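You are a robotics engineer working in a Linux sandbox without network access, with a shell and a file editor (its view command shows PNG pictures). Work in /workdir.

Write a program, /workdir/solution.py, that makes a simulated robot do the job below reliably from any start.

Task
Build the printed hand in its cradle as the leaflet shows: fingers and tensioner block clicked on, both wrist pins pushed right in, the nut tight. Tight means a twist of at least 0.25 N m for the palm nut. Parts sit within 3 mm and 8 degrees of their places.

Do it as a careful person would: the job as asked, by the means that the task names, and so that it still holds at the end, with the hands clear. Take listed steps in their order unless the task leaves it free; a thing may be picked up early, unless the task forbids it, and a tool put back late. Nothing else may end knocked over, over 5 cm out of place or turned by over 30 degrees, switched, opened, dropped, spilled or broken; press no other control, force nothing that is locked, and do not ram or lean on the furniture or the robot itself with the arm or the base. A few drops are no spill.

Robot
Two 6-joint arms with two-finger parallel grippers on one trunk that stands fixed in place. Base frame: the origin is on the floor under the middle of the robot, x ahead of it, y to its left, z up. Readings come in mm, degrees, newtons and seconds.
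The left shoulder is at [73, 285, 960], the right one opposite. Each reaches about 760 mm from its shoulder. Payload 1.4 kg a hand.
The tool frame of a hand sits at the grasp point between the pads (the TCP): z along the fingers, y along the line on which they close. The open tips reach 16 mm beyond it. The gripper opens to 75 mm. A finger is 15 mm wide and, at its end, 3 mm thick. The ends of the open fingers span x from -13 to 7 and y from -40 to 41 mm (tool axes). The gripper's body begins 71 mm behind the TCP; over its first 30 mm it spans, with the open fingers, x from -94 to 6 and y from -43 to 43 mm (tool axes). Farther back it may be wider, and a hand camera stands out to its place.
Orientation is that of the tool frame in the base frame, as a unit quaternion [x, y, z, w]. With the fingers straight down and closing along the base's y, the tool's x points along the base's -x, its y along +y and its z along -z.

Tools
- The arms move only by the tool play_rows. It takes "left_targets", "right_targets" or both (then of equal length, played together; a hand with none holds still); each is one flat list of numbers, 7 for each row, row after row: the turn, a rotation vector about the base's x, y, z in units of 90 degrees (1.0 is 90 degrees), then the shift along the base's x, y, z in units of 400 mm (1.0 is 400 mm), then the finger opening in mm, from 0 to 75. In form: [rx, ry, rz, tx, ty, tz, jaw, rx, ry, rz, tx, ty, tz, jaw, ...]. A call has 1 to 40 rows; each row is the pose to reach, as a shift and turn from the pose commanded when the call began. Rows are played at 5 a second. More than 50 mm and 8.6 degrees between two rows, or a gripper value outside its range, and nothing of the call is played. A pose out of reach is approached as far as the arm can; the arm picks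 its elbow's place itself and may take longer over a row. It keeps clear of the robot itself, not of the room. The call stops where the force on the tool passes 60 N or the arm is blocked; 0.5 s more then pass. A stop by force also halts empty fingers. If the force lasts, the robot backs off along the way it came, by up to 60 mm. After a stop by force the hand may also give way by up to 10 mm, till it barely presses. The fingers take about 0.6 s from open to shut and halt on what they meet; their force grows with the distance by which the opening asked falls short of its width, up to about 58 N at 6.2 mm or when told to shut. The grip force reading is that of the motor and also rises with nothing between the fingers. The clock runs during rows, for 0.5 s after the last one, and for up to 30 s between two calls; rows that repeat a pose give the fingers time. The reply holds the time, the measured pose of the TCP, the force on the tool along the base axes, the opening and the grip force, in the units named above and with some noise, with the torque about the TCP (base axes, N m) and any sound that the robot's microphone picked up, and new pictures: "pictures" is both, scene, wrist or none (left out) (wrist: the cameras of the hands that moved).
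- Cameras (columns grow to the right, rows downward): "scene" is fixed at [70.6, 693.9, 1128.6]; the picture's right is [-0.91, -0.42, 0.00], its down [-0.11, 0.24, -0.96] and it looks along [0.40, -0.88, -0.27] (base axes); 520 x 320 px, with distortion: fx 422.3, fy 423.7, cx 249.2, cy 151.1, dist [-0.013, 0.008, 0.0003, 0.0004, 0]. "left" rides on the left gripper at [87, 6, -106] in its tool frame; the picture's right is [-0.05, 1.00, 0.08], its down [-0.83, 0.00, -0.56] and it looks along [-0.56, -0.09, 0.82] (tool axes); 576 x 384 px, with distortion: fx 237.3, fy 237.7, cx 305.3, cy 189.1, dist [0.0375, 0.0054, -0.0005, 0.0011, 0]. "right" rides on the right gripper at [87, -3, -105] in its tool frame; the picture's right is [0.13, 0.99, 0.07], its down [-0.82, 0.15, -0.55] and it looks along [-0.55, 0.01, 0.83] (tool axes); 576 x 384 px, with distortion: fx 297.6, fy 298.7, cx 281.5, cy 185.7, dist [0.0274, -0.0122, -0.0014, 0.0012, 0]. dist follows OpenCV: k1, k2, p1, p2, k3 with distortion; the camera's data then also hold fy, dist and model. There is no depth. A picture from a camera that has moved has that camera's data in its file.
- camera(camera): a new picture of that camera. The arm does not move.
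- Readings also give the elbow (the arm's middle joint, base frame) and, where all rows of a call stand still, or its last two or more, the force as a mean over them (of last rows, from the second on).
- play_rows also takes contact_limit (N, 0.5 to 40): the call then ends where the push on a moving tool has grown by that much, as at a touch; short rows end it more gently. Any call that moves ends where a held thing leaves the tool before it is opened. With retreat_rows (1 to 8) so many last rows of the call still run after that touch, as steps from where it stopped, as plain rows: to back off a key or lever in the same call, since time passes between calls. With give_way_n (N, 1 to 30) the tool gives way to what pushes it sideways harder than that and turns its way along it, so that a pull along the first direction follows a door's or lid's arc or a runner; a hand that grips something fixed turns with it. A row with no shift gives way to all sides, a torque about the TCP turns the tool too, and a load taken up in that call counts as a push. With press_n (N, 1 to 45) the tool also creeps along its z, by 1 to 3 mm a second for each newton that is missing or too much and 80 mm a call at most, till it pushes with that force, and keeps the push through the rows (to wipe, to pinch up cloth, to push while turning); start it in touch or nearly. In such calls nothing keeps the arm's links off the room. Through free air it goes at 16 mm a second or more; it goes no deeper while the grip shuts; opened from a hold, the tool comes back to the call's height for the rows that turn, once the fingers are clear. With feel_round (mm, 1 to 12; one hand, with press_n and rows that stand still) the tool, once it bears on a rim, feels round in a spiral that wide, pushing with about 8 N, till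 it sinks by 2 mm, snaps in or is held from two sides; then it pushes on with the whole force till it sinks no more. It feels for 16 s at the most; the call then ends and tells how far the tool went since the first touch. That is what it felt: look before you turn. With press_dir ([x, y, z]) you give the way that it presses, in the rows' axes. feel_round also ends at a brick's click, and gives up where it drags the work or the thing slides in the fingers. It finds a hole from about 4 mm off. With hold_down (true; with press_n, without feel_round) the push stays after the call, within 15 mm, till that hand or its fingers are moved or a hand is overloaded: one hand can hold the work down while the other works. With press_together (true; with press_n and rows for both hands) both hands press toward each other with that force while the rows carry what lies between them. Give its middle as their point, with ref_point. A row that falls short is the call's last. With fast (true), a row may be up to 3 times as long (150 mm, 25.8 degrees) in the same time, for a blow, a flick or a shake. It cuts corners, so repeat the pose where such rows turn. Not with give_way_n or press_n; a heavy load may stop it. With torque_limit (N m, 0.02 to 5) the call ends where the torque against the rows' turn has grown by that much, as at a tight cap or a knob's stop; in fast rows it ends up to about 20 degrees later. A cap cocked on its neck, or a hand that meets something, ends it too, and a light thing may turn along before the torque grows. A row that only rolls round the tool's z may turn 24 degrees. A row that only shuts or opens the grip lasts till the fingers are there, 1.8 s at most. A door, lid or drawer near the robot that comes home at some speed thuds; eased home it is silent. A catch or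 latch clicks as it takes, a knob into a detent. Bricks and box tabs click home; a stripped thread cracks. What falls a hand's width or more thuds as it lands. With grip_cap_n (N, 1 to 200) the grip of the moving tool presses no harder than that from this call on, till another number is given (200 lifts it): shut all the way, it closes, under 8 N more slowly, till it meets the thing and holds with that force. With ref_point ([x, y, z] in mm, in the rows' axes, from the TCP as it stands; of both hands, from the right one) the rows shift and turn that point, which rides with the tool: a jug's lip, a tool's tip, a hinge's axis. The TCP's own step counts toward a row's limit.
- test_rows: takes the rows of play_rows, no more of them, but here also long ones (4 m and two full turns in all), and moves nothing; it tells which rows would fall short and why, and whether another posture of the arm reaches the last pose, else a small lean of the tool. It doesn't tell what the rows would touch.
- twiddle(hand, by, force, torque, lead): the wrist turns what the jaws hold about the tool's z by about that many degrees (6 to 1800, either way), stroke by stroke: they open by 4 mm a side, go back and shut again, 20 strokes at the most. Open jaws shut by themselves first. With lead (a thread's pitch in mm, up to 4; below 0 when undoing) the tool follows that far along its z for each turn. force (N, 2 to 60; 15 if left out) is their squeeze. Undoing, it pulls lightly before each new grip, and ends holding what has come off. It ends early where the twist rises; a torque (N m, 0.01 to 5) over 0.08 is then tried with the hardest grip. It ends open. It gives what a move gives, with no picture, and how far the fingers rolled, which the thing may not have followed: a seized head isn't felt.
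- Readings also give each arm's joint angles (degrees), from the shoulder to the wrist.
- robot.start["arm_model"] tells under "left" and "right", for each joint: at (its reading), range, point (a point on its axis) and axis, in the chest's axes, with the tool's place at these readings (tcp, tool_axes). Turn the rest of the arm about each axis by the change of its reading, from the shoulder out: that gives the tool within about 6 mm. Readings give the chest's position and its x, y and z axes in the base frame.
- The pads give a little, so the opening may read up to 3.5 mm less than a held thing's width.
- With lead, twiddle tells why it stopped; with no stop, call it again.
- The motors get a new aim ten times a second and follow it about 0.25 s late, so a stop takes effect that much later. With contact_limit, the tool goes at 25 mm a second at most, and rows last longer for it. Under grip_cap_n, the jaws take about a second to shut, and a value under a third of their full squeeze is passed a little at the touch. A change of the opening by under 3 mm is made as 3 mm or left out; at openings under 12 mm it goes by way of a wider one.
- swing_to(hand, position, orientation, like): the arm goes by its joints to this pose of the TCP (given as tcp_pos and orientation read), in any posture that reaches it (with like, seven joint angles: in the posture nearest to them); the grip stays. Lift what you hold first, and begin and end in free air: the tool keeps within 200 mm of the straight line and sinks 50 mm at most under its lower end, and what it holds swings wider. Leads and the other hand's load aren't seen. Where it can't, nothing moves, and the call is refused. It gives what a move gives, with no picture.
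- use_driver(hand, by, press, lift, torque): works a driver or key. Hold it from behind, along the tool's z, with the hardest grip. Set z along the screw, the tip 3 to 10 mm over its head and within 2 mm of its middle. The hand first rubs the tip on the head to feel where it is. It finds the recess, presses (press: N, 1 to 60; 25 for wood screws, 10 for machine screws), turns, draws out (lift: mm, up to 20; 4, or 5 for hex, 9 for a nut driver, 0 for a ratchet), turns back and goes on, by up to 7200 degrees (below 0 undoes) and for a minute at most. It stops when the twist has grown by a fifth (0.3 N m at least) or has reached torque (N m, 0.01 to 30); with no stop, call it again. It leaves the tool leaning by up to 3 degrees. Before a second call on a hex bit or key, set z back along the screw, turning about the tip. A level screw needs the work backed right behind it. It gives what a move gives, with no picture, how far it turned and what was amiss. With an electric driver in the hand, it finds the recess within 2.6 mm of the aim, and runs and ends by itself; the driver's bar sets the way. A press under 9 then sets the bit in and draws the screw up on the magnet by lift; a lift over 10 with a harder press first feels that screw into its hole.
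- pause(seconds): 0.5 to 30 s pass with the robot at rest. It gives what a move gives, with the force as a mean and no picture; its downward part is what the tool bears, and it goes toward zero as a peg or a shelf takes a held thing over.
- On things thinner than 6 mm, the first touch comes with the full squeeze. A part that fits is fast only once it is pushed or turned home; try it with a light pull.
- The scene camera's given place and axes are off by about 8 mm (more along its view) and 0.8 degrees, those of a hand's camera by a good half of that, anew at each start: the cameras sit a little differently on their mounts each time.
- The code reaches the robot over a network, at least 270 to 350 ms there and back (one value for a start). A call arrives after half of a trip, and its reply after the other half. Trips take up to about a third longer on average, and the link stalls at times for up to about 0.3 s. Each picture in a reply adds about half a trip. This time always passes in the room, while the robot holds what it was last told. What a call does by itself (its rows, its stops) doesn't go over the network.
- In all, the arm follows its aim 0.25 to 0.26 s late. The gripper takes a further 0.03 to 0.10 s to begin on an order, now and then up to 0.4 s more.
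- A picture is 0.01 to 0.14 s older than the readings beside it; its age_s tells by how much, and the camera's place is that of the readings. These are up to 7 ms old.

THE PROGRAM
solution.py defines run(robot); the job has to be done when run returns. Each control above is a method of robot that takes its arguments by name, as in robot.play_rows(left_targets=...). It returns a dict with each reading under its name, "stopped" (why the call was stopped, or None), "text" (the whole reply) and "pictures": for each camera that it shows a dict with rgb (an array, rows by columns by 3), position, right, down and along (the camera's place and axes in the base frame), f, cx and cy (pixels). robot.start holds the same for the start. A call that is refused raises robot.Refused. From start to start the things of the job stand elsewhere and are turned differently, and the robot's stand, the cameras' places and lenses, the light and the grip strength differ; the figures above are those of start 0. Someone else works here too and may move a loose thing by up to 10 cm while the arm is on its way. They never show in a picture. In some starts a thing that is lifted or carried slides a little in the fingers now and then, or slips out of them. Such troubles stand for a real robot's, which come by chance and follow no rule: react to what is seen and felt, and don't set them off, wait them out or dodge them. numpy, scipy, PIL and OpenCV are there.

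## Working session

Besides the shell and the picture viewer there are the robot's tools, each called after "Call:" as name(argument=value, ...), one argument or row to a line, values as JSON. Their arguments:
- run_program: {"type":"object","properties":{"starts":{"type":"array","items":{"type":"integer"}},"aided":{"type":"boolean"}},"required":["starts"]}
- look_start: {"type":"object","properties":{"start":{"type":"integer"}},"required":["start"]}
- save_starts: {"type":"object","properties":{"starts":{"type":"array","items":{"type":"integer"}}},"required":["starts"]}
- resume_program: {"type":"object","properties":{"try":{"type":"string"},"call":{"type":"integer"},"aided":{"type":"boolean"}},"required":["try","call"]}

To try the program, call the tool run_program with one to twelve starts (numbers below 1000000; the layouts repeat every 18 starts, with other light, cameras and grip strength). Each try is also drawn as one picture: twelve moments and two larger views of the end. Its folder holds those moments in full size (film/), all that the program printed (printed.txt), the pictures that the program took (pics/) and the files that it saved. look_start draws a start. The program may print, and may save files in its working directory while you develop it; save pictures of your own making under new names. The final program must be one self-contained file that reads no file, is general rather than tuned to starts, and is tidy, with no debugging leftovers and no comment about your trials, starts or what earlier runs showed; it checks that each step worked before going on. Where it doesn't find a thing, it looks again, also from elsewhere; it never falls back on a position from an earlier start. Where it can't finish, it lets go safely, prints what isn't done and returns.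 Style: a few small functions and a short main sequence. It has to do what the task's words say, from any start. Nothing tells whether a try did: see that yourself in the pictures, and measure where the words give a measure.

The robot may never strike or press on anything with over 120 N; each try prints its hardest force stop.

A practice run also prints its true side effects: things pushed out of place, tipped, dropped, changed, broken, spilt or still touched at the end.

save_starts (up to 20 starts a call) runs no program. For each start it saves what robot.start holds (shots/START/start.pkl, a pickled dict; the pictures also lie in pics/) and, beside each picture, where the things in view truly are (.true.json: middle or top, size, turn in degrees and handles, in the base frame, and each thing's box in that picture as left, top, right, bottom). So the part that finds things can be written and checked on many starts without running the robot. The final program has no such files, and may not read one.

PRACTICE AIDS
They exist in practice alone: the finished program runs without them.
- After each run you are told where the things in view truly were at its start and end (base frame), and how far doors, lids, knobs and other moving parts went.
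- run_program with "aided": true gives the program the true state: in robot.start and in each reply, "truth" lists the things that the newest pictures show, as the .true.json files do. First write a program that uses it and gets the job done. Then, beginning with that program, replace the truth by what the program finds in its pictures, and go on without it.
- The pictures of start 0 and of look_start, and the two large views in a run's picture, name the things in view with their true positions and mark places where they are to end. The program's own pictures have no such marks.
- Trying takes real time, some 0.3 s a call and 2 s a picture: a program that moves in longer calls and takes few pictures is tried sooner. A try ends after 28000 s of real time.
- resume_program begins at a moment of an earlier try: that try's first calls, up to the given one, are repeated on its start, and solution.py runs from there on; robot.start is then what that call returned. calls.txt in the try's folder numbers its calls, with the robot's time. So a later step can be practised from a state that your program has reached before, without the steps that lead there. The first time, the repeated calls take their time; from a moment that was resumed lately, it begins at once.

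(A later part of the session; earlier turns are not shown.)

```bash
cd /workdir && cat src/40_arm.py; cat dev/harness.py
```

```text
# ---------------------------------------------------------------- arms

SET_OFF, UPPER_ARM, FOREARM, WRIST, TOOL = 20.0, 264.0, 252.2, 74.0, np.array([44, 0, 166.3])
LIMITS = np.array([[-140, -85, 13, -86.5, -85, -116], [140, 115, 158, 86.5, 85, 116]])
STIFFNESS = np.array([80, 80, 80, 10, 10, 10]) * np.pi / 180  # N m a degree
FRICTION = np.array([0.26, 0.29, 0.41, 0.33, 0.33, 0.24])  # how far a moving joint without load trails its aim
TAKE_UP = np.array([0.19, 0.08, 0.16, 0.5, 0.14, 0.12])  # the turn over which its friction changes sides
PAD, FINGERTIP = np.array([[-2, 0, 8], [5.7, 0, 14.2]])
OUT_OF_REACH = 'a pose was out of reach'


def forward(q):
    """The tool's pose, seen from the arm's foot, at joint angles q."""
    lean = np.cumsum(q[1:4])
    wrist = np.array([UPPER_ARM, FOREARM, WRIST]) @ np.exp(1j * np.radians(lean))
    return (at(yaw=q[0]) @ pose((0, lean[2], 0), (SET_OFF + wrist.imag, 0, wrist.real))
            @ pose((q[4], 0, 0)) @ at(yaw=q[5]) @ at(*TOOL))


def inverse(T):
    """Joint angles for one or many tool poses. Out of reach, the elbow is past its limit."""
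    x, y, z = np.moveaxis(T[..., :3, 3] - T[..., :3, :3] @ TOOL, -1, 0)
    bearing = np.arctan2(y, x)
    axes = (T[..., 0, :3] + 1j * T[..., 1, :3]) * np.exp(-1j * bearing)[..., None]
    lean = np.arctan2(axes[..., 2].real, T[..., 2, 2])
    reach = z + 1j * (np.hypot(x, y) - SET_OFF) - WRIST * np.exp(1j * lean)
    elbow = np.arccos(np.clip((abs(reach) ** 2 - UPPER_ARM ** 2 - FOREARM ** 2) / (2 * UPPER_ARM * FOREARM), -1, 0.975))
    shoulder = np.angle(reach / (UPPER_ARM + FOREARM * np.exp(1j * elbow)))
    return np.degrees(np.stack([bearing, shoulder, elbow, (lean - shoulder - elbow + np.pi) % (2 * np.pi) - np.pi,
                                -np.arcsin(axes[..., 2].imag), np.arctan2(axes[..., 0].imag, axes[..., 1].imag)], -1))


def lead(q, force, point, torque=0):
    """How far past q the joints have to aim for a force at a point and a torque about z, all in the tool's frame."""
    steps = np.array([twist(inv(forward(q) @ at(*point)) @ forward(q + step) @ at(*point)) for step in np.degrees(np.eye(6) / 1000)])
    return (steps[:, 3:] @ force + 1000 * np.radians(steps[:, 2]) * torque) / STIFFNESS


def strain(q):
    """A cost that grows as the joints near their limits, and is endless beyond them."""
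    room = np.minimum(q - LIMITS[0], LIMITS[1] - q) / (1, 1, 2.5, 1, 1, 1)
    return np.where(room.min(-1) < 2, np.inf, 12 * (ramp(room, 14, 2) ** 2).sum(-1))


def sag(q):
    """How far the joints give under the arm's own weight."""
    upper, fore, hand = np.moveaxis(np.sin(np.radians(np.cumsum(q[..., 1:4], axis=-1))), -1, 0)
    return np.multiply.outer(0.3 * upper + 0.17 * fore, np.eye(6)[1]) + np.multiply.outer(0.45 * hand, np.eye(6)[3])


def camera_pose(data):
    T = at(*data['position'])
    T[:3, :3] = Rotation.from_matrix(np.transpose([data['right'], data['down'], data['along']])).as_matrix()
    return T


class Trouble(Exception):
    """A step did not work."""


class Arm:
    """One arm. Its poses are true ones: the readings, corrected by what the camera has seen."""

    def __init__(self, robot, side, estimate, sounds):
        self.robot, self.side, self.estimate, self.sounds = robot, side, estimate, sounds
        self.foot = Frame(estimate, None, at(60, 300 if side == 'left' else -300, 960), (0.3, 0.5, 0.1, 12, 12, 4))
        self.offsets = estimate.unknowns(0.8, 0.8, 0.8, 3, 3, 3)
        self.q, self.drag, self.bias = np.zeros((3, 6))
        self.note(robot.start)
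        self.aim, self.jaw, self.view, self.astray = self.q, 75, None, False
        bracket = inv(self.foot.base @ forward(self.q)) @ camera_pose(robot.start['pictures'][side])
        self.bracket = Frame(estimate, None, bracket, (0.4, 0.4, 0.4, 8, 8, 15))
        home = np.array([0, 20, 75, 85, 0, 0])
        estimate.learn(self.unknowns(), lambda: np.r_[(self.real(home) - self.foot.base @ forward(home))[:3, 3] / 3, 0, 0, 0])

    def note(self, reply):
        T = at(*reply[self.side + '_tcp_pos'])
        T[:3, :3] = Rotation.from_quat(reply[self.side + '_orientation']).as_matrix()
        q = inverse(inv(self.foot.base) @ T)
        self.q, self.drag, self.opening = q, self.drags([q])[0], reply[self.side + '_opening']
        self.force, self.torque = np.array([reply[self.side + '_ft_force'], reply[self.side + '_wrist_torque']])
        self.posture = list(map(float, reply[self.side + '_joint angles']))
        self.sounds.update(sound for sound in ('snap', 'pop') if sound in reply.get('heard', ''))
        return reply

    def drags(self, path):
        """How far friction holds each joint back along a path from here."""
        drags = [self.drag]
        for q, turn in zip(path, np.diff([self.q, *path], axis=0)):
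            load = sag(q) * np.eye(6)[1]
            full = np.sign(turn) * (FRICTION + 1.55 * load) - 0.5 * load
            drags.append(full + (drags[-1] - full) * np.exp(-abs(turn) / TAKE_UP))
        return np.array(drags[1:])

    def unknowns(self):
        return np.r_[self.foot.own, self.offsets]

    def real(self, q):
        return self.foot.pose() @ forward(q + self.estimate.x[self.offsets] + sag(q))

    def find_camera(self, data):
        """Learns from the fingers in a picture how the camera sits on its bracket."""
        picture, jaws = Picture(data), Shape(jaw_solids(self.side, self.opening))
        seen = inv(self.bracket.base)
        poses = shifted(seen, around(12, 1), around(12, 1), around(26, 2))
        index = jaws.edges(self.bracket.base[:3, 3], 400)
        seen = poses[picture.agreement(jaws, poses, index, 2).argmax()]
        for _ in range(2):
            seen, _ = picture.fit(jaws, seen, jaws.edges(inv(seen)[:3, 3]), (0.4, 0.4, 0.4, 5, 5, 5))
        self.estimate.learn(self.bracket.own, lambda: twist(self.bracket.pose() @ seen) / 0.2)
        self.estimate.solve()

    def photograph(self):
        self.view = View(self, self.robot.camera(camera=self.side)['pictures'][self.side], self.opening)
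        return self.view

    def correction(self):
        return self.view.tool.local() if self.view else np.eye(4)

    def tool(self):
        return self.real(self.q) @ self.correction()

    def joints(self, T):
        q = inverse(inv(self.foot.pose()) @ T @ inv(self.correction()))
        return q - sag(q) - self.estimate.x[self.offsets]

    def strain(self, T):
        """The cost of a pose, which has to be within reach both as it is read and as it truly is."""
        q = self.joints(T)
        q[..., 2] = np.minimum(q[..., 2], inverse(inv(self.foot.base) @ T)[..., 2])
        return strain(q)

    def play(self, aims, **options):
        """Sends the arm through the given joint angles. Returns why it did not get to the last, if so."""
        start, poses = forward(self.aim), []
        for a, b in itertools.pairwise([self.aim, *aims]):
            step = twist(inv(forward(a)) @ forward(b))
            poses += map(forward, np.linspace(a, b, int(max(norm(step[:3]) / 8.3, norm(step[3:]) / 45)) + 2)[1:])
        rows = [[*twist(T @ inv(start))[:3] / 90, *(T - start)[:3, 3] / 400, self.jaw] for T in poses]
        reply = self.note(self.robot.play_rows(**{self.side + '_targets': np.ravel(rows).tolist()}, **options))
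        mishap = reply['stopped'] or any(key.startswith(self.side + ' hand') for key in reply) and OUT_OF_REACH
        self.aim = aims[-1]
        if mishap:
            self.steady()
        return mishap

    def steady(self):
        """Makes the pose that the arm has got to the commanded one, which a call that ends early leaves open."""
        T, self.aim, self.astray = self.foot.base @ forward(self.q), self.q, True
        with contextlib.suppress(self.robot.Refused):
            self.note(self.robot.swing_to(hand=self.side, position=T[:3, 3].tolist(), like=self.posture,
                                          orientation=Rotation.from_matrix(T[:3, :3]).as_quat().tolist()))
            self.astray = False

    def follow(self, waypoints, pace=32):
        """Moves through free air by way of the given joint angles. Tells whether all were within reach."""
        path = []
        for a, b in itertools.pairwise([self.q, *np.clip(waypoints, *LIMITS)]):
            steps = [twist(inv(A) @ B) for A, B in itertools.pairwise(map(forward, np.linspace(a, b, 6)))]
            count = 5 * max(max(norm(step[:3]) / 7, norm(step[3:]) / pace) for step in steps)
            path += list(np.linspace(a, b, int(count) + 2)[1:])
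        for batch in np.array_split(path + self.drags(path) + self.bias, len(path) // 20 + 1):
            mishap = self.play(batch)
            if mishap is OUT_OF_REACH:
                return False
            if mishap:
                raise Trouble(mishap)
        self.bias = 0.65 * self.bias + 0.23 * np.clip(self.aim - self.q - self.drag, -2, 2) * (len(path) < 6)
        return True

    def glide(self, T):
        start = self.tool()
        step = twist(inv(start) @ T)
        shares = np.linspace(0, 1, int(norm(step[3:]) / 12) + 2)[1:]
        return self.follow([self.joints(start @ untwist(step * share)) for share in shares])

    def rise(self, height):
        self.glide(at(z=height) @ self.tool())
        if self.astray:
            self.steady()

    def settle(self, T, within):
        """Moves to a pose till the tool is within the given distance, or distances along x, y and z."""
        for leeway in (1, 1, 1, 1, 1, 1, 1.3, 1.6, 2, 3):
            if norm((self.tool() - T)[:3, 3] / within) < leeway and near(self.tool(), T, 7, leeway) or not self.glide(T):
                break
        if not near(self.tool(), T, 7, 3):
            raise Trouble('the hand was held up')

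    def pushing(self, q, force, point):
        """The lead for a force, which is made to lean outwards where the aim would otherwise turn too far from the hand."""
        q, outward = q + self.estimate.x[self.offsets], at(yaw=q[0])[:3, 0] * norm(force)
        for slant in np.linspace(0, 0.36, 13):
            ahead = lead(q, (force + slant * outward) @ forward(q)[:3, :3], point)
            turn = norm(twist(inv(forward(q)) @ forward(q + ahead))[:3])
            if turn < 26:
                return ahead
        return ahead * min(1, 29 / turn)

    def press(self, T, force=0, point=PAD, rows=4, way=Z):
        """Moves to a pose, or through several, where the tool may touch something, and pushes against a way at a point of it."""
        path = self.joints(np.reshape(T, (-1, 4, 4)))
        first, *others = path + self.drags(path) + self.bias + self.pushing(path[0], -force * way, point)
        rows = max(rows, min(int(abs(first - self.aim).max() / 1.5), 16))
        return self.play([*np.linspace(self.aim, first, rows + 1)[1:], *others])

    def creep(self, T, offset):
        """Moves in a straight line from an offset towards a pose, till it is there or bears lightly on something."""
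        way = unit(offset)
        for share in np.linspace(1, 0, int(norm(offset) / 4) + 2)[1:]:
            goal = at(*share * offset) @ T
            self.press(goal, rows=1)
            error = (self.tool() - goal)[:3, 3]
            if error @ way > 4:
                break
            self.bias -= 0.3 * (self.joints(at(*error * (1 - way * Z)) @ goal) - self.joints(goal))
        self.press(goal, 4 if error @ way > 4 else 4 * way[2], way=way)

    def snap_in(self, forces, point, axis=(0, 0, 0)):
        """Presses down on a point harder and harder, each time rocking about an axis through it, till something snaps."""
        T = self.tool()
        poses = [pose(turn, point) @ at(*-point) @ T for turn in np.outer(np.linspace(-1, 5, 9 if any(axis) else 1), axis)]
        for force in forces:
            if 'snap' in self.sounds or self.press(poses, force, moved(inv(T), point)) or norm(self.force) > 49:
                break
        self.press(T)

    def turn(self, poses, torque):
        """Moves through the given poses with a light push along the fingers and a torque about them."""
        path = self.joints(poses)
        return self.play(path + self.drags(path) + self.bias + [lead(q, 5 * Z, (0, 0, 0), torque) for q in path])

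    def aloft(self, T):
        """A pose over T from which the arm can swing round, clear of the table's things and of the trunk."""
        spot = (T - self.foot.base)[:2, 3]
        spot = self.foot.base[:2, 3] + unit(spot) * np.clip(norm(spot), 280, 430)
        return at(*spot - T[:2, 3], max(0, 900 - T[2, 3])) @ T

    def travel(self, T):
        start = self.tool()
        waypoints = [T] if near(start, T, 70, 25) else [self.aloft(start), self.aloft(T), T]
        self.follow(self.joints(np.array(waypoints)))

    def park(self):
        rest = self.real(np.array([70 if self.side == 'left' else -70, 16, 80, 82, 0, 0]))
        if not near(self.tool(), rest, 30, 10):
            self.travel(rest)

    def grip(self, jaw, force=200):
        self.jaw = min(jaw, 75)
        self.play([self.aim] * 3, grip_cap_n=force)




# ================= development harness
import pickle, sys, time, traceback, zlib
np.set_printoptions(suppress=True, precision=1, linewidth=200)
_run = run; ONLY = None
def _f(v, p=1): return '[' + ' '.join('%.*f' % (p, x) for x in v) + ']'
class Enough(BaseException): pass
class Logged:
    def __init__(s, robot):
        s.r, s.start, s.Refused, s.n, s.truth = robot, robot.start, robot.Refused, 0, None
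        s.f = None if getattr(robot, 'replay', 0) == 1 else open('log.pkl', 'wb'); s.put('start', {}, robot.start)
    def put(s, name, kw, r):
        if s.f: pickle.dump(zlib.compress(pickle.dumps((name, kw, r)), 1), s.f); s.f.flush()
    def __getattr__(s, name):
        def call(**kw):
            if s.n > (900 if ONLY else 2300) or time.time() - T0 > 6600: raise Enough()
            r = getattr(s.r, name)(**kw); s.n += 1; s.put(name, kw, r); s.last = r
            if r.get('truth') and r.get('pictures'): s.truth = r['truth']
            extra = [l for l in r['text'].split('\n') if not l.startswith(('t:', 'left_', 'right_', 'chest', 'left joints', 'right joints', 'picture', 'truth', 'stops so'))] if name != 'camera' else []
            o = {k: v for k, v in kw.items() if 'targets' not in k and k != 'press_dir'}
            if extra:
                h = kw.get('hand') or ('left' if 'left_targets' in kw else 'right')
                print(f'    #{s.n} {name} F={r.get(h + "_ft_force")} w={r.get(h + "_opening")}', ' | '.join(extra)[:300])
            return r
        return call
def _wrap(owner, name, after):
    f = getattr(owner, name) if owner else globals()[name]
    def g(*a, **k):
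        out = f(*a, **k); after(out, *a); return out
    setattr(owner, name, g) if owner else globals().__setitem__(name, g)
def _truth(w, p):
    if not LOG.truth or not p.frame: return ''
    m = w.middle(p); t = min(LOG.truth, key=lambda t: norm(np.array(t['centre']) - m) + 30 * (p.name.split()[-1] not in t['name']))
    return f"| true {_f(np.array(t['centre']) - m)} {t['yaw']:.0f} {t.get('tilt')}" if p.name.split()[-1] in t['name'] else ''
def _pose(T): return _f(np.r_[T[:3, 3], yaw_of(T), np.degrees(np.arccos(np.clip(T[2, 2], -1, 1)))], 0)
def _plan(out, w, arms, p, c):
    g, relay = out
    print(f'#{LOG.n} t={time.process_time():.0f} PLAN {p.name} at', _pose(p.pose()), *([g.arm.side, 'cost %.0f w %.0f' % (g.cost, g.width), 'lean %.0f' % np.degrees(np.arcsin(-(p.pose() @ g.hold)[2, 0])), g.slack if any(g.slack) else ''] if g else ['NONE']), '' if relay is None else f'relay {_pose(relay)}')
_wrap(None, 'plan', _plan)
_wrap(World, 'find', lambda out, w, t, views, *a: len(views) < 18 and print(f'  #{LOG.n} find {t.name} {len(views)}v {t.score:.2f}', _pose(t.pose()) if out else 'NOT FOUND', _truth(w, t)))
def _track(out, w, v, t, *a):
    t.seen = out
    if out:
        a, b = moved(out.pose, t.shape.middle), moved(w.seen_from(v, t.pose()), t.shape.middle)
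        t.news = 'e=%.2f c=%.2f lat %.1f ray %.1f rot %.1f' % (out.edges, out.colours, norm(np.cross(a, unit(b))), norm(a) - norm(b), norm(twist(inv(out.pose) @ w.seen_from(v, t.pose()))[:3]))
    else: t.news = 'unseen'
_wrap(World, 'track', _track)
_wrap(Builder, 'confirm', lambda out, b, p: print(f'  #{LOG.n} confirm {out} {p.news}', _truth(b.world, p)))
_wrap(Builder, 'inspect_hold', lambda out, b, p, *a: print(f'  #{LOG.n} hold w={b.arm.opening} {p.news}', _f(twist(p.frame.local() @ b.grasp.hold)), _truth(b.world, p)))
def _off(b, p): return _f(twist(inv(b.seat(p)) @ p.pose()))
_wrap(Builder, 'lower', lambda out, b, p, *a: print(f'  #{LOG.n} LOWER {p.name}', _off(b, p), 'base', _off(b, p.base) if p.base is not b.cradle else ''))
_wrap(Builder, 'mount', lambda out, b, p, *a: print(f'  #{LOG.n} RESULT {p.name} {p.news}', _off(b, p), _truth(b.world, p)))
_wrap(Builder, 'fasten', lambda out, b, p: print(f'  #{LOG.n} FAST {p.name} True real={time.time() - T0:.0f}'))
_wrap(None, 'plan_bridge', lambda out, *a: print(f'  #{LOG.n} BRIDGE', out[0].side, '[%.0f]' % out[2], _f(out[0].joints(out[1]), 0)))
_wrap(Builder, 'wind', lambda out, b, c, w: print(f'  #{LOG.n} WIND {out:.2f} z={b.parts[13].places[0][2, 3]:.1f}', *TQ) or TQ.clear()); TQ = []
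_wrap(Arm, 'turn', lambda out, arm, poses, *a: TQ.append('%d:%.0f/%.0f' % (len(poses), 100 * arm.torque[2], norm((arm.tool() - poses[-1])[:3, 3]))))
def _press(out, arm, T, force=0, *a):
    if force > 4.5: print(f'      #{LOG.n} press {force:.0f}', _f(arm.force, 0), _f(arm.torque, 2), _f(twist(inv(T) @ arm.tool())), *map(str.upper, arm.sounds))
_wrap(Arm, 'press', _press)
T0 = time.time()
_add = Builder.add
def _add2(b, p):
    if p.base is not b.cradle and not p.base.mounted or ONLY and not any(word in p.name for word in ONLY): return
    try: return _add(b, p)
    except Trouble: print('NOT DONE', p.name)
    except Exception: traceback.print_exc(file=sys.stdout); raise Enough()
    if b.grasp: b.recover(p)
_dh = Builder.drive_home
Builder.drive_home = lambda b, pins: all(p.mounted for p in pins) and _dh(b, pins)
_wrap(Builder, 'gauge', lambda out, b, v, p: print(f'  #{LOG.n} GAUGE {p.name} {out:.1f} e={p.score:.2f}', 'cuff', _off(b, p.base), _truth(b.world, p)))
_wrap(Builder, 'tap', lambda out, b, p, *a: print(f'  #{LOG.n} TAP {p.name}'))
_wrap(Builder, 'tug', lambda out, b, p: print(f'  #{LOG.n} TUG {p.name} {out}'))
Builder.add = _add2
_wrap(Builder, 'take_stock', lambda out, b: print('STOCK scale %.3f level %.1f' % (b.world.scale, b.world.level), _pose(b.cradle.pose()), _pose(b.world.things[-1].pose()), ' '.join('%.2f' % p.score if p.frame else 'NO:' + p.name for p in b.parts)))
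_wrap(Builder, '__init__', lambda out, b, *a: globals().__setitem__('B', b))
def run(robot):
    global LOG
    LOG = Logged(robot); out = sys.stdout
    if LOG.f: sys.stdout = open('log.txt', 'w', buffering=1)
    try: _run(LOG)
    except Enough: print('ENOUGH Error')
    except Exception: traceback.print_exc(file=sys.stdout)
    finally: sys.stdout = out
```

```bash
cd /workdir && cat src/30_picture.py && ls runs | tail -22 | tr '\n' ' ' && grep -n "STOCK" runs/030_start*/log.txt | cut -c1-260
```

```text
# ---------------------------------------------------------------- pictures

TONES = np.array([[0.3, 0.59, 0.11], [0.7, -0.59, -0.11], [-0.24, -0.47, 0.71]])


class Picture:
    """A camera picture without its lens distortion, as brightness and two colour differences."""

    def __init__(self, data):
        self.K = np.array([[data['f'], 0, data['cx']], [0, data.get('fy', data['f']), data['cy']], [0, 0, 1]])
        self.size = np.array(data['rgb'].shape[1::-1])
        grid = cv2.initUndistortRectifyMap(self.K, np.array(data.get('dist', np.zeros(5)), float), None, self.K,
                                           tuple(self.size), cv2.CV_32FC2)[0]
        rgb = cv2.remap(np.float32(data['rgb']), grid, None, cv2.INTER_CUBIC, borderMode=cv2.BORDER_REPLICATE).clip(0, 255)
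        self.rgb, self.tones = np.uint8(rgb.round()), cv2.transform(cv2.GaussianBlur(rgb, (0, 0), 0.6), TONES)
        self.free, self.grains = np.pad(((grid > 3) & (grid < self.size - 4)).all(2)[2:-2, 2:-2], 2), {}

    def pixels(self, points):
        return points[..., :2] / np.maximum(points[..., 2:], 1) * np.diag(self.K)[:2] + self.K[:2, 2]

    def rays(self, pixels):
        return np.insert(np.asarray(pixels, float), 2, 1, axis=-1) @ inv(self.K).T

    def read(self, layer, pixels):
        nearest = np.clip(np.rint(pixels), 0, self.size - 1).astype(int)
        return layer[nearest[..., 1], nearest[..., 0]]

    def shows(self, pixels):
        return self.read(self.free, pixels)

    def slopes(self, pixels, across, reach):
        """Edge strength at half-pixel steps across the given places."""
        steps = np.arange(-2 * reach - 2, 2 * reach + 3) / 2
        lines = pixels @ [[1], [1j]] + across @ [[1], [1j]] * (steps + np.reshape([-1.2j, 0, 1.2j], (3, 1, 1)))
        profile = sum(cv2.remap(self.tones, np.float32(line.real), np.float32(line.imag), cv2.INTER_CUBIC,
                                borderMode=cv2.BORDER_REPLICATE) for line in lines) / 3
        change = (profile[:, 2:] - profile[:, :-2]) ** 2 @ np.ones(3, np.float32)
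        return steps[1:-1], np.sqrt(change / (profile[:, 1:-1, 0] / 100 + 0.2))

    def nearest_edges(self, pixels, across, reach):
        """Offset to the likeliest edge across each place, and how clear it is (0 to 1)."""
        steps, slope = self.slopes(pixels, across, reach)
        before, middle, after = slope[:, :-2], slope[:, 1:-1], slope[:, 2:]
        clear = np.where((middle >= before) & (middle > after), middle ** 2 / (middle ** 2 + 25), 0)
        best = np.arange(len(pixels)), (clear * middle ** 0.3 * np.exp(-(steps[1:-1] / reach) ** 2)).argmax(1)
        bend = np.minimum(before[best] - 2 * middle[best] + after[best], -1e-6)
        return steps[1:-1][best[1]] + np.clip(0.25 * (before[best] - after[best]) / bend, -0.5, 0.5), clear[best]

    def outline(self, shape, T, index):
        """Pixels of a shape's edge points at pose T, and the directions across them."""
        points = moved(T, shape.points[index])
        pixels = self.pixels(points)
        along = unit(self.pixels(points + 0.1 * shape.tangents[index] @ T[:3, :3].T) - pixels)
        return points, pixels, along[:, ::-1] * (1, -1)

    def grain(self, blur):
        """The doubled direction of the edges at each pixel, up to 10000 long where they are clear."""
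        if blur not in self.grains:
            dx, dy = (cv2.Sobel(self.tones, -1, *order) / 8 for order in ((1, 0), (0, 1)))
            xx, yy, xy = (product @ np.ones(3, np.float32) for product in (dx * dx, dy * dy, dx * dy))
            gain = 10000 * self.free / (xx + yy + 16 * (self.tones[..., 0] / 100 + 0.2))
            self.grains[blur] = np.int16(cv2.GaussianBlur(np.dstack([(xx - yy) * gain, 2 * xy * gain]), (0, 0), blur))
        return self.grains[blur]

    def agreement(self, shape, poses, index, blur):
        """How well the given edge points lie on edges of like direction, for many poses."""
        points, tangents, scores = shape.points[index].T, shape.tangents[index].T, []
        ends = np.float32(np.insert([[points], [points + tangents]], 3, 1, axis=2))
        for batch in np.array_split(np.float32(self.K @ np.asarray(poses)[:, :3]), len(poses) // 200 + 1):
            seen = batch @ ends
            column, row = np.moveaxis(seen[:, :, :2], 2, 0) / np.maximum(seen[:, :, 2], 1)
            u, v = column[1] - column[0], row[1] - row[0]
            found = cv2.remap(self.grain(blur), column[0], row[0], cv2.INTER_LINEAR)
            scores.append(((found[..., 0] * (v * v - u * u) - found[..., 1] * (2 * u * v)) / (u * u + v * v + 1e-9)).mean(1))
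        return np.concatenate(scores) / 10000

    def unexplained(self, shape, T, centre, count=72):
        """How much of the picture around a point a shaded drawing of the shape at pose T leaves unexplained."""
        step = 2.3 * shape.radius / centre[2] * self.K[0, 0] / count
        pixels = self.pixels(centre) + step * (np.dstack(np.meshgrid(range(count), range(count))) - count / 2)
        paints, facing = shape.looks(inv(T)[:3, 3], moved(inv(T), 2 * centre[2] * self.rays(pixels.reshape(-1, 2))))
        drawing = np.float32(np.c_[paints.any(1), paints, facing, facing ** 2]).reshape(count, count, -1)
        shade = cv2.GaussianBlur(drawing[..., 0], (0, 0), count / 16)
        ground = np.dstack([1 + 0 * shade, pixels / 100, shade, *np.gradient(shade)]) * (1 - drawing[..., :1])
        shown = self.shows(pixels)
        layers = cv2.GaussianBlur(np.dstack([drawing, ground]), (0, 0), 1 / step)[shown]
        tones = cv2.remap(self.tones, np.float32(pixels), None, cv2.INTER_LINEAR)[shown]
        return np.sum((tones - layers @ np.linalg.lstsq(layers.T @ layers, layers.T @ tones, rcond=1e-8)[0]) ** 2)

    def fit(self, shape, guess, index, spread):
        """The pose that lays the given edge points on the picture's edges, and the weight of its six numbers."""
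        T, prior = guess, np.diag(np.array(spread, float) ** -2)
        for reach in (4, 3, 3, 2, 2, 2, 1.5, 1.5):
            points, pixels, across = self.outline(shape, T, index)
            offset, clear = self.nearest_edges(pixels, across, reach)
            pull = across * np.diag(self.K)[:2] / points[:, 2:]
            pull = np.c_[pull, -(pull * points[:, :2]).sum(1) / points[:, 2]] @ T[:3, :3]
            slopes = np.c_[np.radians(np.cross(shape.points[index], pull)), pull]
            noise = 0.35 * reach
            weight = 0.25 * clear * shape.share[index] * self.shows(pixels) / (noise + offset ** 2 / noise) ** 2
            firmness = slopes.T * weight @ slopes
            step = np.linalg.solve(firmness + prior, slopes.T * weight @ offset - prior @ twist(inv(guess) @ T))
            T = T @ untwist(1.3 * step)
        return T, firmness


029_start44 029_start46 029_start47 029_start48 030_start36 030_start37 030_start38 030_start39 030_start41 030_start43 030_start44 030_start46 030_start47 030_start48 031_start41 032_start46 033_start41 034_start37 035_start41 036_start37 037_start46 038_start43 runs/030_start36/log.txt:2:STOCK scale 0.982 level 744.5 [463 -269 764 7 0] [687 -211 745 2 0] 0.50 0.40 0.47 0.45 0.47 0.42 0.43 0.47 0.40 0.53 0.35 0.49 0.74 0.63 0.63 0.45 0.44 0.45
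runs/030_start37/log.txt:1:STOCK scale 0.875 level 742.7 [378 -288 760 7 0] [626 -314 743 10 0] 0.53 0.26 0.42 0.49 0.40 0.35 0.39 0.39 0.42 0.47 0.44 0.41 0.71 0.48 0.66 0.45 0.32 0.47
runs/030_start38/log.txt:2:STOCK scale 0.877 level 748.5 [343 -350 766 -3 0] [550 -400 749 -0 0] 0.51 0.46 0.36 0.41 0.35 0.37 0.36 0.41 0.41 0.48 0.42 0.55 0.73 0.62 0.60 0.39 0.31 0.47
runs/030_start39/log.txt:2:STOCK scale 0.876 level 733.3 [344 -352 750 -4 0] [555 -378 733 -3 0] 0.48 0.29 0.29 0.29 0.34 0.32 0.30 0.43 0.40 0.31 0.32 0.44 0.69 0.61 0.52 0.39 0.31 0.39
runs/030_start41/log.txt:1:STOCK scale 0.953 level 732.7 [424 -321 751 3 0] [640 -349 733 11 0] 0.47 0.41 0.33 0.31 0.35 0.37 0.35 0.38 0.47 0.35 0.40 0.43 0.72 0.55 0.60 0.46 0.44 0.40
runs/030_start43/log.txt:1:STOCK scale 0.989 level 745.6 [435 237 765 -4 0] [686 269 745 -6 0] 0.48 0.44 0.33 0.40 0.37 0.44 0.31 0.22 0.34 0.40 0.31 0.45 0.68 0.47 0.62 0.47 0.43 0.43
runs/030_start44/log.txt:1:STOCK scale 0.930 level 736.4 [390 -279 754 3 0] [628 -283 736 6 0] 0.52 0.50 0.36 0.47 0.45 0.46 0.41 0.40 0.26 0.39 0.42 0.46 0.73 0.56 0.61 0.48 0.41 0.43
runs/030_start46/log.txt:1:STOCK scale 1.008 level 744.0 [440 -312 763 6 0] [682 -349 744 8 0] 0.48 0.47 0.41 0.36 0.49 0.42 0.37 0.38 0.31 0.40 0.33 0.33 0.74 0.49 0.60 0.42 0.40 0.41
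runs/030_start47/log.txt:1:STOCK scale 0.933 level 737.6 [502 148 756 -6 0] [725 140 737 -1 0] 0.49 0.36 0.40 0.49 0.45 0.38 0.33 0.46 0.38 0.45 0.40 0.52 0.69 0.63 0.68 0.51 0.46 0.47
runs/030_start48/log.txt:1:STOCK scale 0.945 level 745.5 [462 -113 764 6 0] [654 -177 745 7 0] 0.50 0.43 0.39 0.50 0.46 0.40 0.40 0.38 0.42 0.30 0.38 0.42 0.70 0.52 0.68 0.43 0.41 0.45
```

```bash
cd /workdir && grep -n "wrist pin" runs/030_start37/log.txt | cut -c1-200 | head -40; cat dev/replay.py; cat /tmp/r48.py
```

```text
566:#1876 t=520 PLAN first wrist pin at [498 -198 750 -92 0] right cost 22 w 17 lean -6 (12, 0, 0) relay [491 -102 750 105 0]
571:#1895 t=540 PLAN first wrist pin at [491 -102 750 105 0] right cost 2 w 17 lean -24  
578:  #1920 LOWER first wrist pin [-0.7 -0.1 -2.2 -11.6 0.2 -0.2] base [-0.6 0.6 2.1 -0.5 -0.9 0.1]
582:  #1934 LOWER first wrist pin [0.2 0.0 -0.9 -0.2 0.8 -0.1] base [0.0 -0.1 1.0 -0.3 -0.8 0.2]
583:  #1939 RESULT first wrist pin e=0.61 c=0.51 lat 2.8 ray -0.3 rot 0.8 [0.0 0.0 -0.2 0.1 0.4 -0.0] | true [1.0 0.6 0.2] -76 95
584:  #1939 FAST first wrist pin True real=4752
585:  #1942 GAUGE first wrist pin -0.2 e=0.44 cuff [-0.2 0.1 1.3 -0.2 -1.0 0.1] | true [0.6 0.6 0.4] -76 95
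586:#1942 t=601 PLAN second wrist pin at [664 283 750 69 0] left cost 40 w 25 lean 30  relay [408 101 750 -15 0]
588:  #1947 find second wrist pin 1v 0.27 NOT FOUND 
589:  #1953 find second wrist pin 3v 0.27 NOT FOUND 
590:  #1970 find second wrist pin 8v 0.27 NOT FOUND 
591:  #1979 find second wrist pin 3v 0.27 NOT FOUND 
592:  #1985 find second wrist pin 3v 0.27 NOT FOUND 
593:  #2006 find second wrist pin 9v 0.30 [667 282 750 65 0] 
594:#2006 t=630 PLAN second wrist pin at [667 282 750 65 0] left cost 41 w 25 lean 36  relay [408 101 750 -15 0]
596:second wrist pin: the hand was held up
598:  #2024 find second wrist pin 1v 0.27 NOT FOUND 
599:  #2030 find second wrist pin 3v 0.27 NOT FOUND 
600:  #2047 find second wrist pin 8v 0.27 NOT FOUND 
601:  #2056 find second wrist pin 3v 0.27 NOT FOUND 
602:  #2066 find second wrist pin 3v 0.27 NOT FOUND 
603:  #2085 find second wrist pin 9v 0.27 NOT FOUND 
604:  #2094 find second wrist pin 3v 0.27 NOT FOUND 
605:  #2101 find second wrist pin 3v 0.27 NOT FOUND 
606:  #2119 find second wrist pin 8v 0.50 [571 -557 750 28 0] | true [1.1 0.8 -0.2] -153 90
607:#2119 t=670 PLAN second wrist pin at [571 -557 750 28 0] right cost 34 w 25 lean 24  relay [528 -522 750 45 0]
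612:#2135 t=693 PLAN second wrist pin at [528 -522 750 45 0] right cost 2 w 17 lean -24  
619:  #2163 LOWER second wrist pin [-0.9 0.2 0.4 -0.8 0.1 -0.5] base [-0.3 -0.3 0.7 0.1 -0.7 0.2]
620:  #2168 RESULT second wrist pin e=0.41 c=0.74 lat 2.0 ray -1.5 rot 1.0 [0.0 0.0 0.4 -0.8 -0.8 0.0] | true [1.4 0.6 -1.1] -13 96
621:  #2168 FAST second wrist pin True real=5307
622:  #2171 GAUGE first wrist pin 1.2 e=0.58 cuff [-0.3 0.1 1.0 -0.1 -1.7 0.1] | true [0.4 1.8 0.6] -68 95
623:  #2171 GAUGE second wrist pin 0.2 e=0.29 cuff [-0.3 0.1 1.0 -0.1 -1.7 0.1] | true [-0.6 0.5 -0.7] -13 96
645:  #2230 GAUGE first wrist pin 1.5 e=0.60 cuff [0.2 0.0 1.2 0.1 -1.7 0.1] | true [0.3 0.8 0.8] -97 95
646:  #2230 GAUGE second wrist pin 1.0 e=0.26 cuff [0.2 0.0 1.2 0.1 -1.7 0.1] | true [-0.5 0.4 -0.5] -14 97
# offline replay of a logged run with the current solution.py (dev build). b=replay('008_start18', 38) stops before call 39.
import sys,pickle,json,zlib
exec(compile(open('/workdir/solution.py').read(),'solution.py','exec'))
class Stop(BaseException): pass
def records(name):
    f=open(f'/workdir/runs/{name}/log.pkl','rb')
    while True:
        try: yield pickle.loads(zlib.decompress(pickle.load(f)))
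        except EOFError: return
class Replay:
    replay=1
    class Refused(Exception): pass
    def __init__(s,name,last): s.it=records(name); s.start=next(s.it)[2]; s.n=0; s.last=last
    nxt=None; prev=None
    def peek(s):
        if s.nxt is None:
            try: s.nxt=next(s.it)
            except StopIteration: raise Stop()
        return s.nxt
    def take(s):
        out=s.peek(); s.nxt=None; s.n+=1; LOG.n=s.n-1
        if s.n>s.last: raise Stop()
        if out[0]!='camera': s.prev=out[2]
        return out[2]
    def __getattr__(s,name):
        def call(**kw):
            if name=='camera':
                while s.peek()[0]!='camera': B.arm.note(s.take())
                return s.take()
            nm,k,r=s.peek()
            if 'grip_cap_n' in kw:
                while nm=='play_rows' and 'grip_cap_n' not in k: B.arm.note(s.take()); nm,k,r=s.peek()
            if nm==name and ('grip_cap_n' in k)==('grip_cap_n' in kw): return s.take()
            LOG.n=s.n-1
            return {**(s.prev or s.start),'stopped':None}
        return call
_init=Builder.__init__
def _init2(b,r): globals()['B']=b; _init(b,r)
Builder.__init__=_init2
_plan0=plan
def replay(name,last=10**9):
    import re
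    R={int(m[0]):list(map(float,m[1].split())) for m in re.findall(r'#(\d+) t=\d+ PLAN.*relay \[(.*)\]',open(f'/workdir/runs/{name}/log.txt').read())}
    def plan2(*a):
        g,relay=_plan0(*a); r=R.get(LOG.n)
        if relay is not None and r and norm(relay[:2,3]-r[:2])>3: relay=at(*r[:2],0,r[3]-yaw_of(relay))@at(*-relay[:2,3])@relay
        return g,relay
    globals()['plan']=plan2
    try: run(Replay(name,last))
    except Stop: pass
    return B
def overlay(w,view,things=None,k=2,crop=None,poses=None):
    im=cv2.resize(view.rgb.astype(np.uint8),None,fx=k,fy=k,interpolation=cv2.INTER_CUBIC)
    for t in things or w.things:
        if t.frame:
            seen=w.seen_from(view,t.pose()); idx,_=w.open_edges(view,t,seen)
            for u,v in (view.pixels(moved(seen,t.shape.points[idx]))+.5)*k-.5: im[min(int(round(v)),im.shape[0]-1),min(int(round(u)),im.shape[1]-1)]=(0,255,255)
    return im if crop is None else im[crop[1]*k:crop[3]*k,crop[0]*k:crop[2]*k]
def show(ims,cols=2,out='/workdir/v/a.png'):
    ims=list(ims); h=max(i.shape[0] for i in ims); w=max(i.shape[1] for i in ims)
    S=np.zeros((h*((len(ims)+cols-1)//cols),w*min(cols,len(ims)),3),np.uint8)
    for i,im in enumerate(ims): S[i//cols*h:i//cols*h+im.shape[0],i%cols*w:i%cols*w+im.shape[1]]=im
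    cv2.imwrite(out,S[...,::-1])
import sys
exec(open('/workdir/dev/replay.py').read().replace('/workdir/solution.py','/tmp/sol_030.py'))
OUT=sys.stdout; D=[]
def after(out,b,*a):
    arm=b.arm; s=getattr(b.cradle,'seen',None); w=b.world
    if s and s.view is out and norm(s.pose[:3,3])<260:
        # refit with a wide search
        t=w.track(out,b.cradle,12,0.1,LOOSE); t=Sighting(out,b.cradle,t.pose,w.open_edges(out,b.cradle,t.pose)[0]) if t else s
        true=b.cradle.pose()@inv(w.rescaled(t.pose))@inv(arm.bracket.pose())
        D.append(np.r_[LOG.n,arm.side=='left',arm.q,inverse(inv(arm.foot.base)@arm.real(arm.q))[2],s.edges,t.edges,(true-arm.real(arm.q))[:3,3],(true-arm.tool())[:3,3],arm.force])
_wrap(Builder,'look',after)
import io; sys.stdout=io.StringIO()
b=replay(sys.argv[1],int(sys.argv[2])); np.save(f'/tmp/D_{sys.argv[1]}.npy',D)
for arm in b.arms: print(arm.side,_f(b.world.estimate.x[arm.foot.own]),_f(b.world.estimate.x[arm.offsets]),b.world.scale,file=OUT)
```

```bash
cd /workdir && for r in runs/030_start*; do echo == $r; grep -E "find |confirm False" $r/log.txt | cut -c1-150 | head -40; done | head -150
```

```text
== runs/030_start36
  #47 find orange tip 3v 0.40 [470 -721 744 -62 0] | true [-1.9 1.0 -2.2] -156 0
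  #232 confirm False e=0.01 c=0.01 lat 6.7 ray 0.3 rot 0.4 | true [-2.0 -78.5 -2.2] 124 0
  #232 find yellow link 1v 0.19 NOT FOUND 
  #239 find yellow link 3v 0.49 [324 -511 744 -150 0] | true [-0.4 0.6 -2.1] 124 0
  #933 confirm False e=0.53 c=0.08 lat 0.3 ray 1.0 rot 0.8 | true [-1.0 0.1 -1.2] 121 0
  #933 find purple tip 1v 0.19 NOT FOUND 
  #940 find purple tip 3v 0.36 [622 -176 743 -103 0] | true [-1.0 -0.2 -1.3] 121 0
  #942 confirm False e=0.54 c=0.08 lat 0.2 ray 1.2 rot 1.0 | true [-1.0 -0.2 -1.3] 121 0
  #1331 confirm False e=0.11 c=0.28 lat 8.0 ray 3.3 rot 2.3 | true [-3.5 -1.0 -59.1] -46 0
  #1331 find cuff 1v 0.57 [420 33 744 44 0] | true [-0.9 0.1 -0.5] -46 0
== runs/030_start37
  #80 confirm False e=0.03 c=0.00 lat 9.5 ray -1.1 rot 2.8 | true [10.1 -11.6 -139.4] -18 5
  #80 find palm 1v 0.45 [363 1 743 72 2] | true [0.5 -1.6 5.1] -18 5
  #356 confirm False e=0.37 c=0.29 lat 0.4 ray -3.6 rot 0.3 | true [0.8 0.7 -0.2] 76 0
  #356 find yellow tip 1v 0.19 NOT FOUND 
  #363 find yellow tip 3v 0.46 [237 -273 742 162 0] | true [0.2 0.5 -0.2] 76 0
  #1817 find cuff 1v 0.52 [259 -101 743 -70 1] | true [-0.0 -0.2 0.3] -160 0
  #1829 find cuff 1v 0.53 [257 -101 743 -70 1] | true [0.2 0.0 0.3] -160 0
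  #1947 confirm False e=0.29 c=0.97 lat 8.0 ray 1.6 rot 4.9 
  #1947 find second wrist pin 1v 0.27 NOT FOUND 
  #1953 find second wrist pin 3v 0.27 NOT FOUND 
  #1970 find second wrist pin 8v 0.27 NOT FOUND 
  #1979 find second wrist pin 3v 0.27 NOT FOUND 
  #1985 find second wrist pin 3v 0.27 NOT FOUND 
  #2006 find second wrist pin 9v 0.30 [667 282 750 65 0] 
  #2009 confirm False e=0.21 c=0.94 lat 9.9 ray -1.3 rot 1.3 
  #2024 confirm False e=0.06 c=0.66 lat 7.3 ray 1.8 rot 1.2 
  #2024 find second wrist pin 1v 0.27 NOT FOUND 
  #2030 find second wrist pin 3v 0.27 NOT FOUND 
  #2047 find second wrist pin 8v 0.27 NOT FOUND 
  #2056 find second wrist pin 3v 0.27 NOT FOUND 
  #2066 find second wrist pin 3v 0.27 NOT FOUND 
  #2085 find second wrist pin 9v 0.27 NOT FOUND 
  #2094 find second wrist pin 3v 0.27 NOT FOUND 
  #2101 find second wrist pin 3v 0.27 NOT FOUND 
  #2119 find second wrist pin 8v 0.50 [571 -557 750 28 0] | true [1.1 0.8 -0.2] -153 90
  #2176 confirm False e=0.02 c=0.15 lat 7.9 ray -0.8 rot 0.3 
  #2176 find tensioner block 1v 0.38 NOT FOUND 
  #2183 find tensioner block 3v 0.51 [219 -2 743 168 1] | true [-0.8 0.2 -0.5] 78 0
  #2188 confirm False e=0.02 c=0.13 lat 5.9 ray 0.2 rot 0.8 
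== runs/030_start38
  #47 find green link 3v 0.46 [429 -716 748 -155 0] | true [-1.6 3.4 -0.4] 127 0
  #101 confirm False e=0.01 c=0.01 lat 6.7 ray -0.7 rot 0.2 | true [26.1 59.1 0.5] 151 0
  #101 find green link 1v 0.19 NOT FOUND 
  #108 find green link 3v 0.32 [386 -608 748 -131 0] | true [-1.0 1.7 0.5] 151 0
  #462 confirm False e=0.06 c=0.00 lat 6.6 ray -1.1 rot 1.0 | true [4.3 -71.0 0.1] -173 90
  #462 find purple tip 1v 0.28 [184 -328 754 7 90] | true [1.1 -0.1 0.9] -173 90
  #467 confirm False e=0.01 c=0.00 lat 8.1 ray 1.9 rot 0.8 | true [1.4 -0.7 0.9] -173 90
  #467 find purple tip 1v 0.19 NOT FOUND 
  #474 find purple tip 3v 0.34 [185 -328 754 6 90] | true [0.4 -0.1 0.8] -173 90
  #479 confirm False e=0.00 c=0.00 lat 7.4 ray -0.8 rot 0.3 | true [1.3 -0.6 0.8] -173 90
== runs/030_start39
  #47 find yellow tip 3v 0.43 [159 -759 733 8 0] | true [0.6 1.4 -0.3] -79 0
  #127 confirm False e=0.02 c=0.00 lat 5.3 ray 0.9 rot 1.7 | true [61.9 68.4 -0.6] -33 0
  #127 find yellow link 1v 0.19 NOT FOUND 
  #137 find yellow link 3v 0.37 [468 101 734 53 0] | true [-0.1 -0.6 -0.5] -33 0
  #546 confirm False e=0.02 c=0.00 lat 6.8 ray 0.7 rot 0.9 | true [0.2 0.7 -0.8] 5 0
  #546 find tendon bar 1v 0.19 NOT FOUND 
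  #552 find tendon bar 3v 0.46 [183 -350 734 95 0] | true [-0.2 1.3 -0.8] 5 0
  #557 confirm False e=0.01 c=0.00 lat 5.3 ray -0.5 rot 0.5 | true [0.5 0.2 -0.8] 5 0
  #568 confirm False e=0.19 c=0.00 lat 9.8 ray 2.5 rot 1.9 | true [-0.9 48.9 -0.8] 5 0
  #568 find tendon bar 1v 0.19 NOT FOUND 
  #574 find tendon bar 3v 0.42 [184 -350 733 -84 0] | true [-0.3 0.7 -0.8] 5 0
  #580 confirm False e=0.02 c=0.00 lat 8.3 ray 1.3 rot 0.8 | true [0.2 -0.0 -0.7] 5 0
  #580 find tendon bar 1v 0.19 NOT FOUND 
  #586 find tendon bar 3v 0.45 [185 -350 733 -84 0] | true [-0.6 0.9 -0.7] 5 0
  #588 confirm False unseen | true [-0.5 0.9 -0.7] 5 0
  #598 find tendon bar 1v 0.46 [184 -349 733 -85 0] | true [0.3 0.1 -0.7] 5 0
  #605 confirm False e=0.02 c=0.00 lat 9.1 ray 2.8 rot 0.9 | true [0.1 0.0 -0.7] 5 0
  #605 find tendon bar 1v 0.19 NOT FOUND 
  #611 find tendon bar 3v 0.45 [185 -350 733 -84 0] | true [-0.6 0.9 -0.7] 5 0
  #613 confirm False unseen | true [-0.6 0.9 -0.7] 5 0
  #622 find tendon bar 1v 0.45 [184 -349 733 -85 0] | true [0.4 0.1 -0.7] 5 0
  #629 confirm False e=0.02 c=0.00 lat 6.4 ray 0.6 rot 1.1 | true [0.0 -0.1 -0.7] 5 0
  #629 find tendon bar 1v 0.19 NOT FOUND 
  #635 find tendon bar 3v 0.43 [184 -350 733 -84 0] | true [-0.1 1.0 -0.7] 5 0
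  #641 confirm False e=0.02 c=0.00 lat 4.1 ray 0.1 rot 0.5 | true [0.2 0.0 -0.6] 5 0
  #651 confirm False e=0.34 c=0.28 lat 1.5 ray 0.9 rot 1.9 | true [0.8 2.0 -0.6] 5 0
  #651 find tendon bar 1v 0.19 NOT FOUND 
  #657 find tendon bar 3v 0.46 [178 -385 733 -85 0] | true [-0.2 1.3 -0.6] 5 0
  #663 confirm False e=0.02 c=0.00 lat 3.7 ray 1.1 rot 0.7 | true [0.5 0.8 -0.6] 5 0
== runs/030_start41
== runs/030_start43
== runs/030_start44
  #92 confirm False e=0.02 c=0.01 lat 1.9 ray -0.4 rot 0.3 | true [-26.7 77.4 -0.7] -177 0
  #92 find green link 1v 0.53 [211 -211 736 -99 0] | true [-3.3 -0.1 -0.8] -177 0
  #98 confirm False e=0.01 c=0.00 lat 5.0 ray 0.4 rot 1.2 | true [-2.5 -0.1 -0.6] -177 0
  #98 find green link 1v 0.19 NOT FOUND 
  #105 find green link 3v 0.46 [211 -211 736 -98 0] | true [-3.1 -0.6 -0.5] -177 0
  #110 confirm False e=0.01 c=0.00 lat 10.6 ray 0.5 rot 0.6 | true [-2.5 -0.2 -0.5] -177 0
== runs/030_start46
  #1009 confirm False e=0.01 c=0.20 lat 6.0 ray 0.2 rot 0.4 | true [38.5 48.2 -1.4] 81 0
  #1009 find orange tip 1v 0.39 [491 -653 744 174 0] | true [0.2 3.9 -0.8] 81 0
  #1011 confirm False e=0.05 c=0.11 lat 11.2 ray -2.0 rot 3.2 | true [25.2 31.9 -0.8] 81 0
  #1011 find orange tip 1v 0.44 [518 -623 744 174 0] | true [-2.1 1.5 -0.8] 81 0
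== runs/030_start47
  #147 confirm False e=0.01 c=0.15 lat 9.6 ray -1.3 rot 1.0 | true [66.0 2.0 -1.4] -177 0
  #147 find yellow link 1v 0.40 [473 -76 737 -90 0] | true [2.8 -0.2 -1.4] -177 0
  #490 confirm False e=0.22 c=0.00 lat 5.1 ray 0.9 rot 0.5 | true [46.4 -44.3 -20.3] 109 90
  #494 confirm False e=0.29 c=0.00 lat 7.5 ray 1.3 rot 1.1 | true [46.4 -44.3 -20.3] 109 90
  #502 confirm False e=0.31 c=0.00 lat 4.2 ray 1.5 rot 0.9 | true [46.4 -44.3 -20.3] 109 90
  #502 find green tip 1v 0.43 [648 32 745 108 90] | true [-0.8 0.9 -1.8] 109 90
  #660 find green tip 1v 0.47 [477 360 737 0 0] | true [1.2 -1.2 -1.7] -78 0
  #802 confirm False e=0.11 c=0.01 lat 6.9 ray 1.6 rot 0.9 | true [51.3 -40.2 -22.5] -137 176
  #805 confirm False e=0.25 c=0.02 lat 10.3 ray 0.8 rot 3.9 | true [50.6 -40.1 -20.3] -137 176
  #813 confirm False e=0.42 c=0.00 lat 12.0 ray 4.0 rot 3.0 | true [50.6 -40.1 -20.3] -137 176
  #813 find green tip 1v 0.33 [677 44 737 143 0] | true [-0.5 -1.3 -1.7] -137 176
  #912 confirm False e=0.20 c=0.00 lat 7.5 ray 0.4 rot 1.0 | true [-18.9 -27.2 -16.4] 86 176
  #915 confirm False e=0.31 c=0.00 lat 9.6 ray 0.5 rot 4.5 | true [-18.2 -27.1 -15.4] 86 176
  #925 confirm False e=0.20 c=0.00 lat 6.8 ray 0.4 rot 0.9 | true [-18.2 -27.1 -15.4] 86 176
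  #925 find green tip 1v 0.39 [573 59 743 8 0] | true [-2.0 1.2 -1.6] 86 176
  #1026 confirm False e=0.29 c=0.00 lat 6.9 ray 1.6 rot 1.0 | true [-4.5 -19.6 -15.3] 68 159
  #1029 confirm False e=0.34 c=0.00 lat 8.7 ray 0.9 rot 5.8 | true [-4.5 -19.5 -14.4] 68 159
  #1192 confirm False e=0.29 c=0.01 lat 9.4 ray 2.3 rot 0.8 | true [8.5 -48.1 -21.2] -36 177
  #1195 confirm False e=0.51 c=0.01 lat 12.5 ray 1.9 rot 2.3 | true [8.4 -48.2 -21.2] -36 177
  #1197 confirm False e=0.34 c=0.01 lat 12.0 ray 1.5 rot 0.7 | true [8.2 -47.9 -21.2] -36 177
  #1205 confirm False e=0.35 c=0.00 lat 9.6 ray 3.0 rot 1.1 | true [8.2 -47.9 -21.2] -36 177
  #1205 find yellow tip 1v 0.42 [649 85 754 -124 180] | true [0.3 0.9 -1.4] -36 177
  #1277 confirm False e=0.03 c=0.00 lat 4.7 ray -1.1 rot 1.9 | true [-15.8 -25.1 -2.6] -37 90
  #1277 find yellow tip 1v 0.42 [487 375 745 -38 90] | true [-0.1 -0.7 -1.8] -37 90
  #1403 find yellow tip 1v 0.52 [474 360 737 -1 0] | true [-0.0 -0.8 -1.4] -86 0
  #1472 confirm False e=0.34 c=0.04 lat 5.0 ray 1.9 rot 5.2 | true [33.9 -12.1 -11.2] -95 26
  #1475 confirm False e=0.31 c=0.06 lat 7.4 ray -0.0 rot 3.3 | true [33.8 -12.2 -10.6] -95 26
  #1476 confirm False e=0.30 c=0.02 lat 7.8 ray -0.4 rot 3.2 | true [34.0 -12.3 -10.0] -95 26
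  #1485 confirm False e=0.32 c=0.00 lat 11.6 ray 0.6 rot 4.3 | true [34.0 -12.3 -10.0] -95 26
  #1485 find yellow tip 1v 0.22 [686 98 737 159 0] | true [-10.6 4.2 7.4] -95 26
  #1488 confirm False e=0.33 c=0.65 lat 3.2 ray -0.1 rot 2.3 | true [-10.6 4.2 7.4] -95 26
  #1488 find yellow tip 1v 0.19 NOT FOUND 
  #1494 find yellow tip 3v 0.29 [676 116 745 161 90] | true [1.8 -5.5 8.2] -95 26
  #1496 confirm False e=0.17 c=0.14 lat 10.5 ray -1.3 rot 1.6 | true [1.9 -5.5 8.2] -95 26
  #1496 find yellow tip 1v 0.26 [695 100 745 -176 90] | true [-18.4 0.7 8.2] -95 26
  #1498 confirm False e=0.29 c=0.36 lat 1.3 ray 1.6 rot 3.4 | true [-18.4 0.7 8.2] -95 26
  #1498 find yellow tip 1v 0.19 NOT FOUND 
  #1505 find yellow tip 3v 0.31 [677 116 745 161 90] | true [1.4 -5.4 8.2] -95 26
  #1507 confirm False e=0.16 c=0.14 lat 9.8 ray -2.4 rot 1.2 | true [1.5 -5.4 8.2] -95 26
  #1507 find yellow tip 1v 0.26 [695 100 745 -175 90] | true [-18.3 0.6 8.2] -95 26
== runs/030_start48
  #314 confirm False e=0.31 c=0.57 lat 10.0 ray -1.0 rot 6.9 | true [-9.1 29.5 -2.4] -5 0
  #314 find orange link 1v 0.19 NOT FOUND 
  #320 find orange link 3v 0.54 [276 -1 746 88 0] | true [-0.9 -0.3 -2.1] -5 0
  #736 confirm False unseen | true [9.4 23.6 -1.0] 49 0
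  #736 find cover 1v 0.38 NOT FOUND 
  #742 find cover 3v 0.71 [676 164 745 139 1] | true [1.4 0.6 -0.8] 49 0
  #760 confirm False unseen | true [3.6 30.7 -0.5] 70 0
  #760 find cover 1v 0.38 NOT FOUND 
  #766 find cover 3v 0.66 [681 195 745 160 0] | true [1.7 1.4 -0.8] 70 0
  #779 confirm False e=0.07 c=0.26 lat 6.3 ray 2.0 rot 0.6 | true [-11.5 32.4 -0.7] 95 0
  #779 find cover 1v 0.38 NOT FOUND 
  #786 find cover 3v 0.67 [668 232 745 -175 0] | true [0.7 0.6 -0.8] 95 0
```

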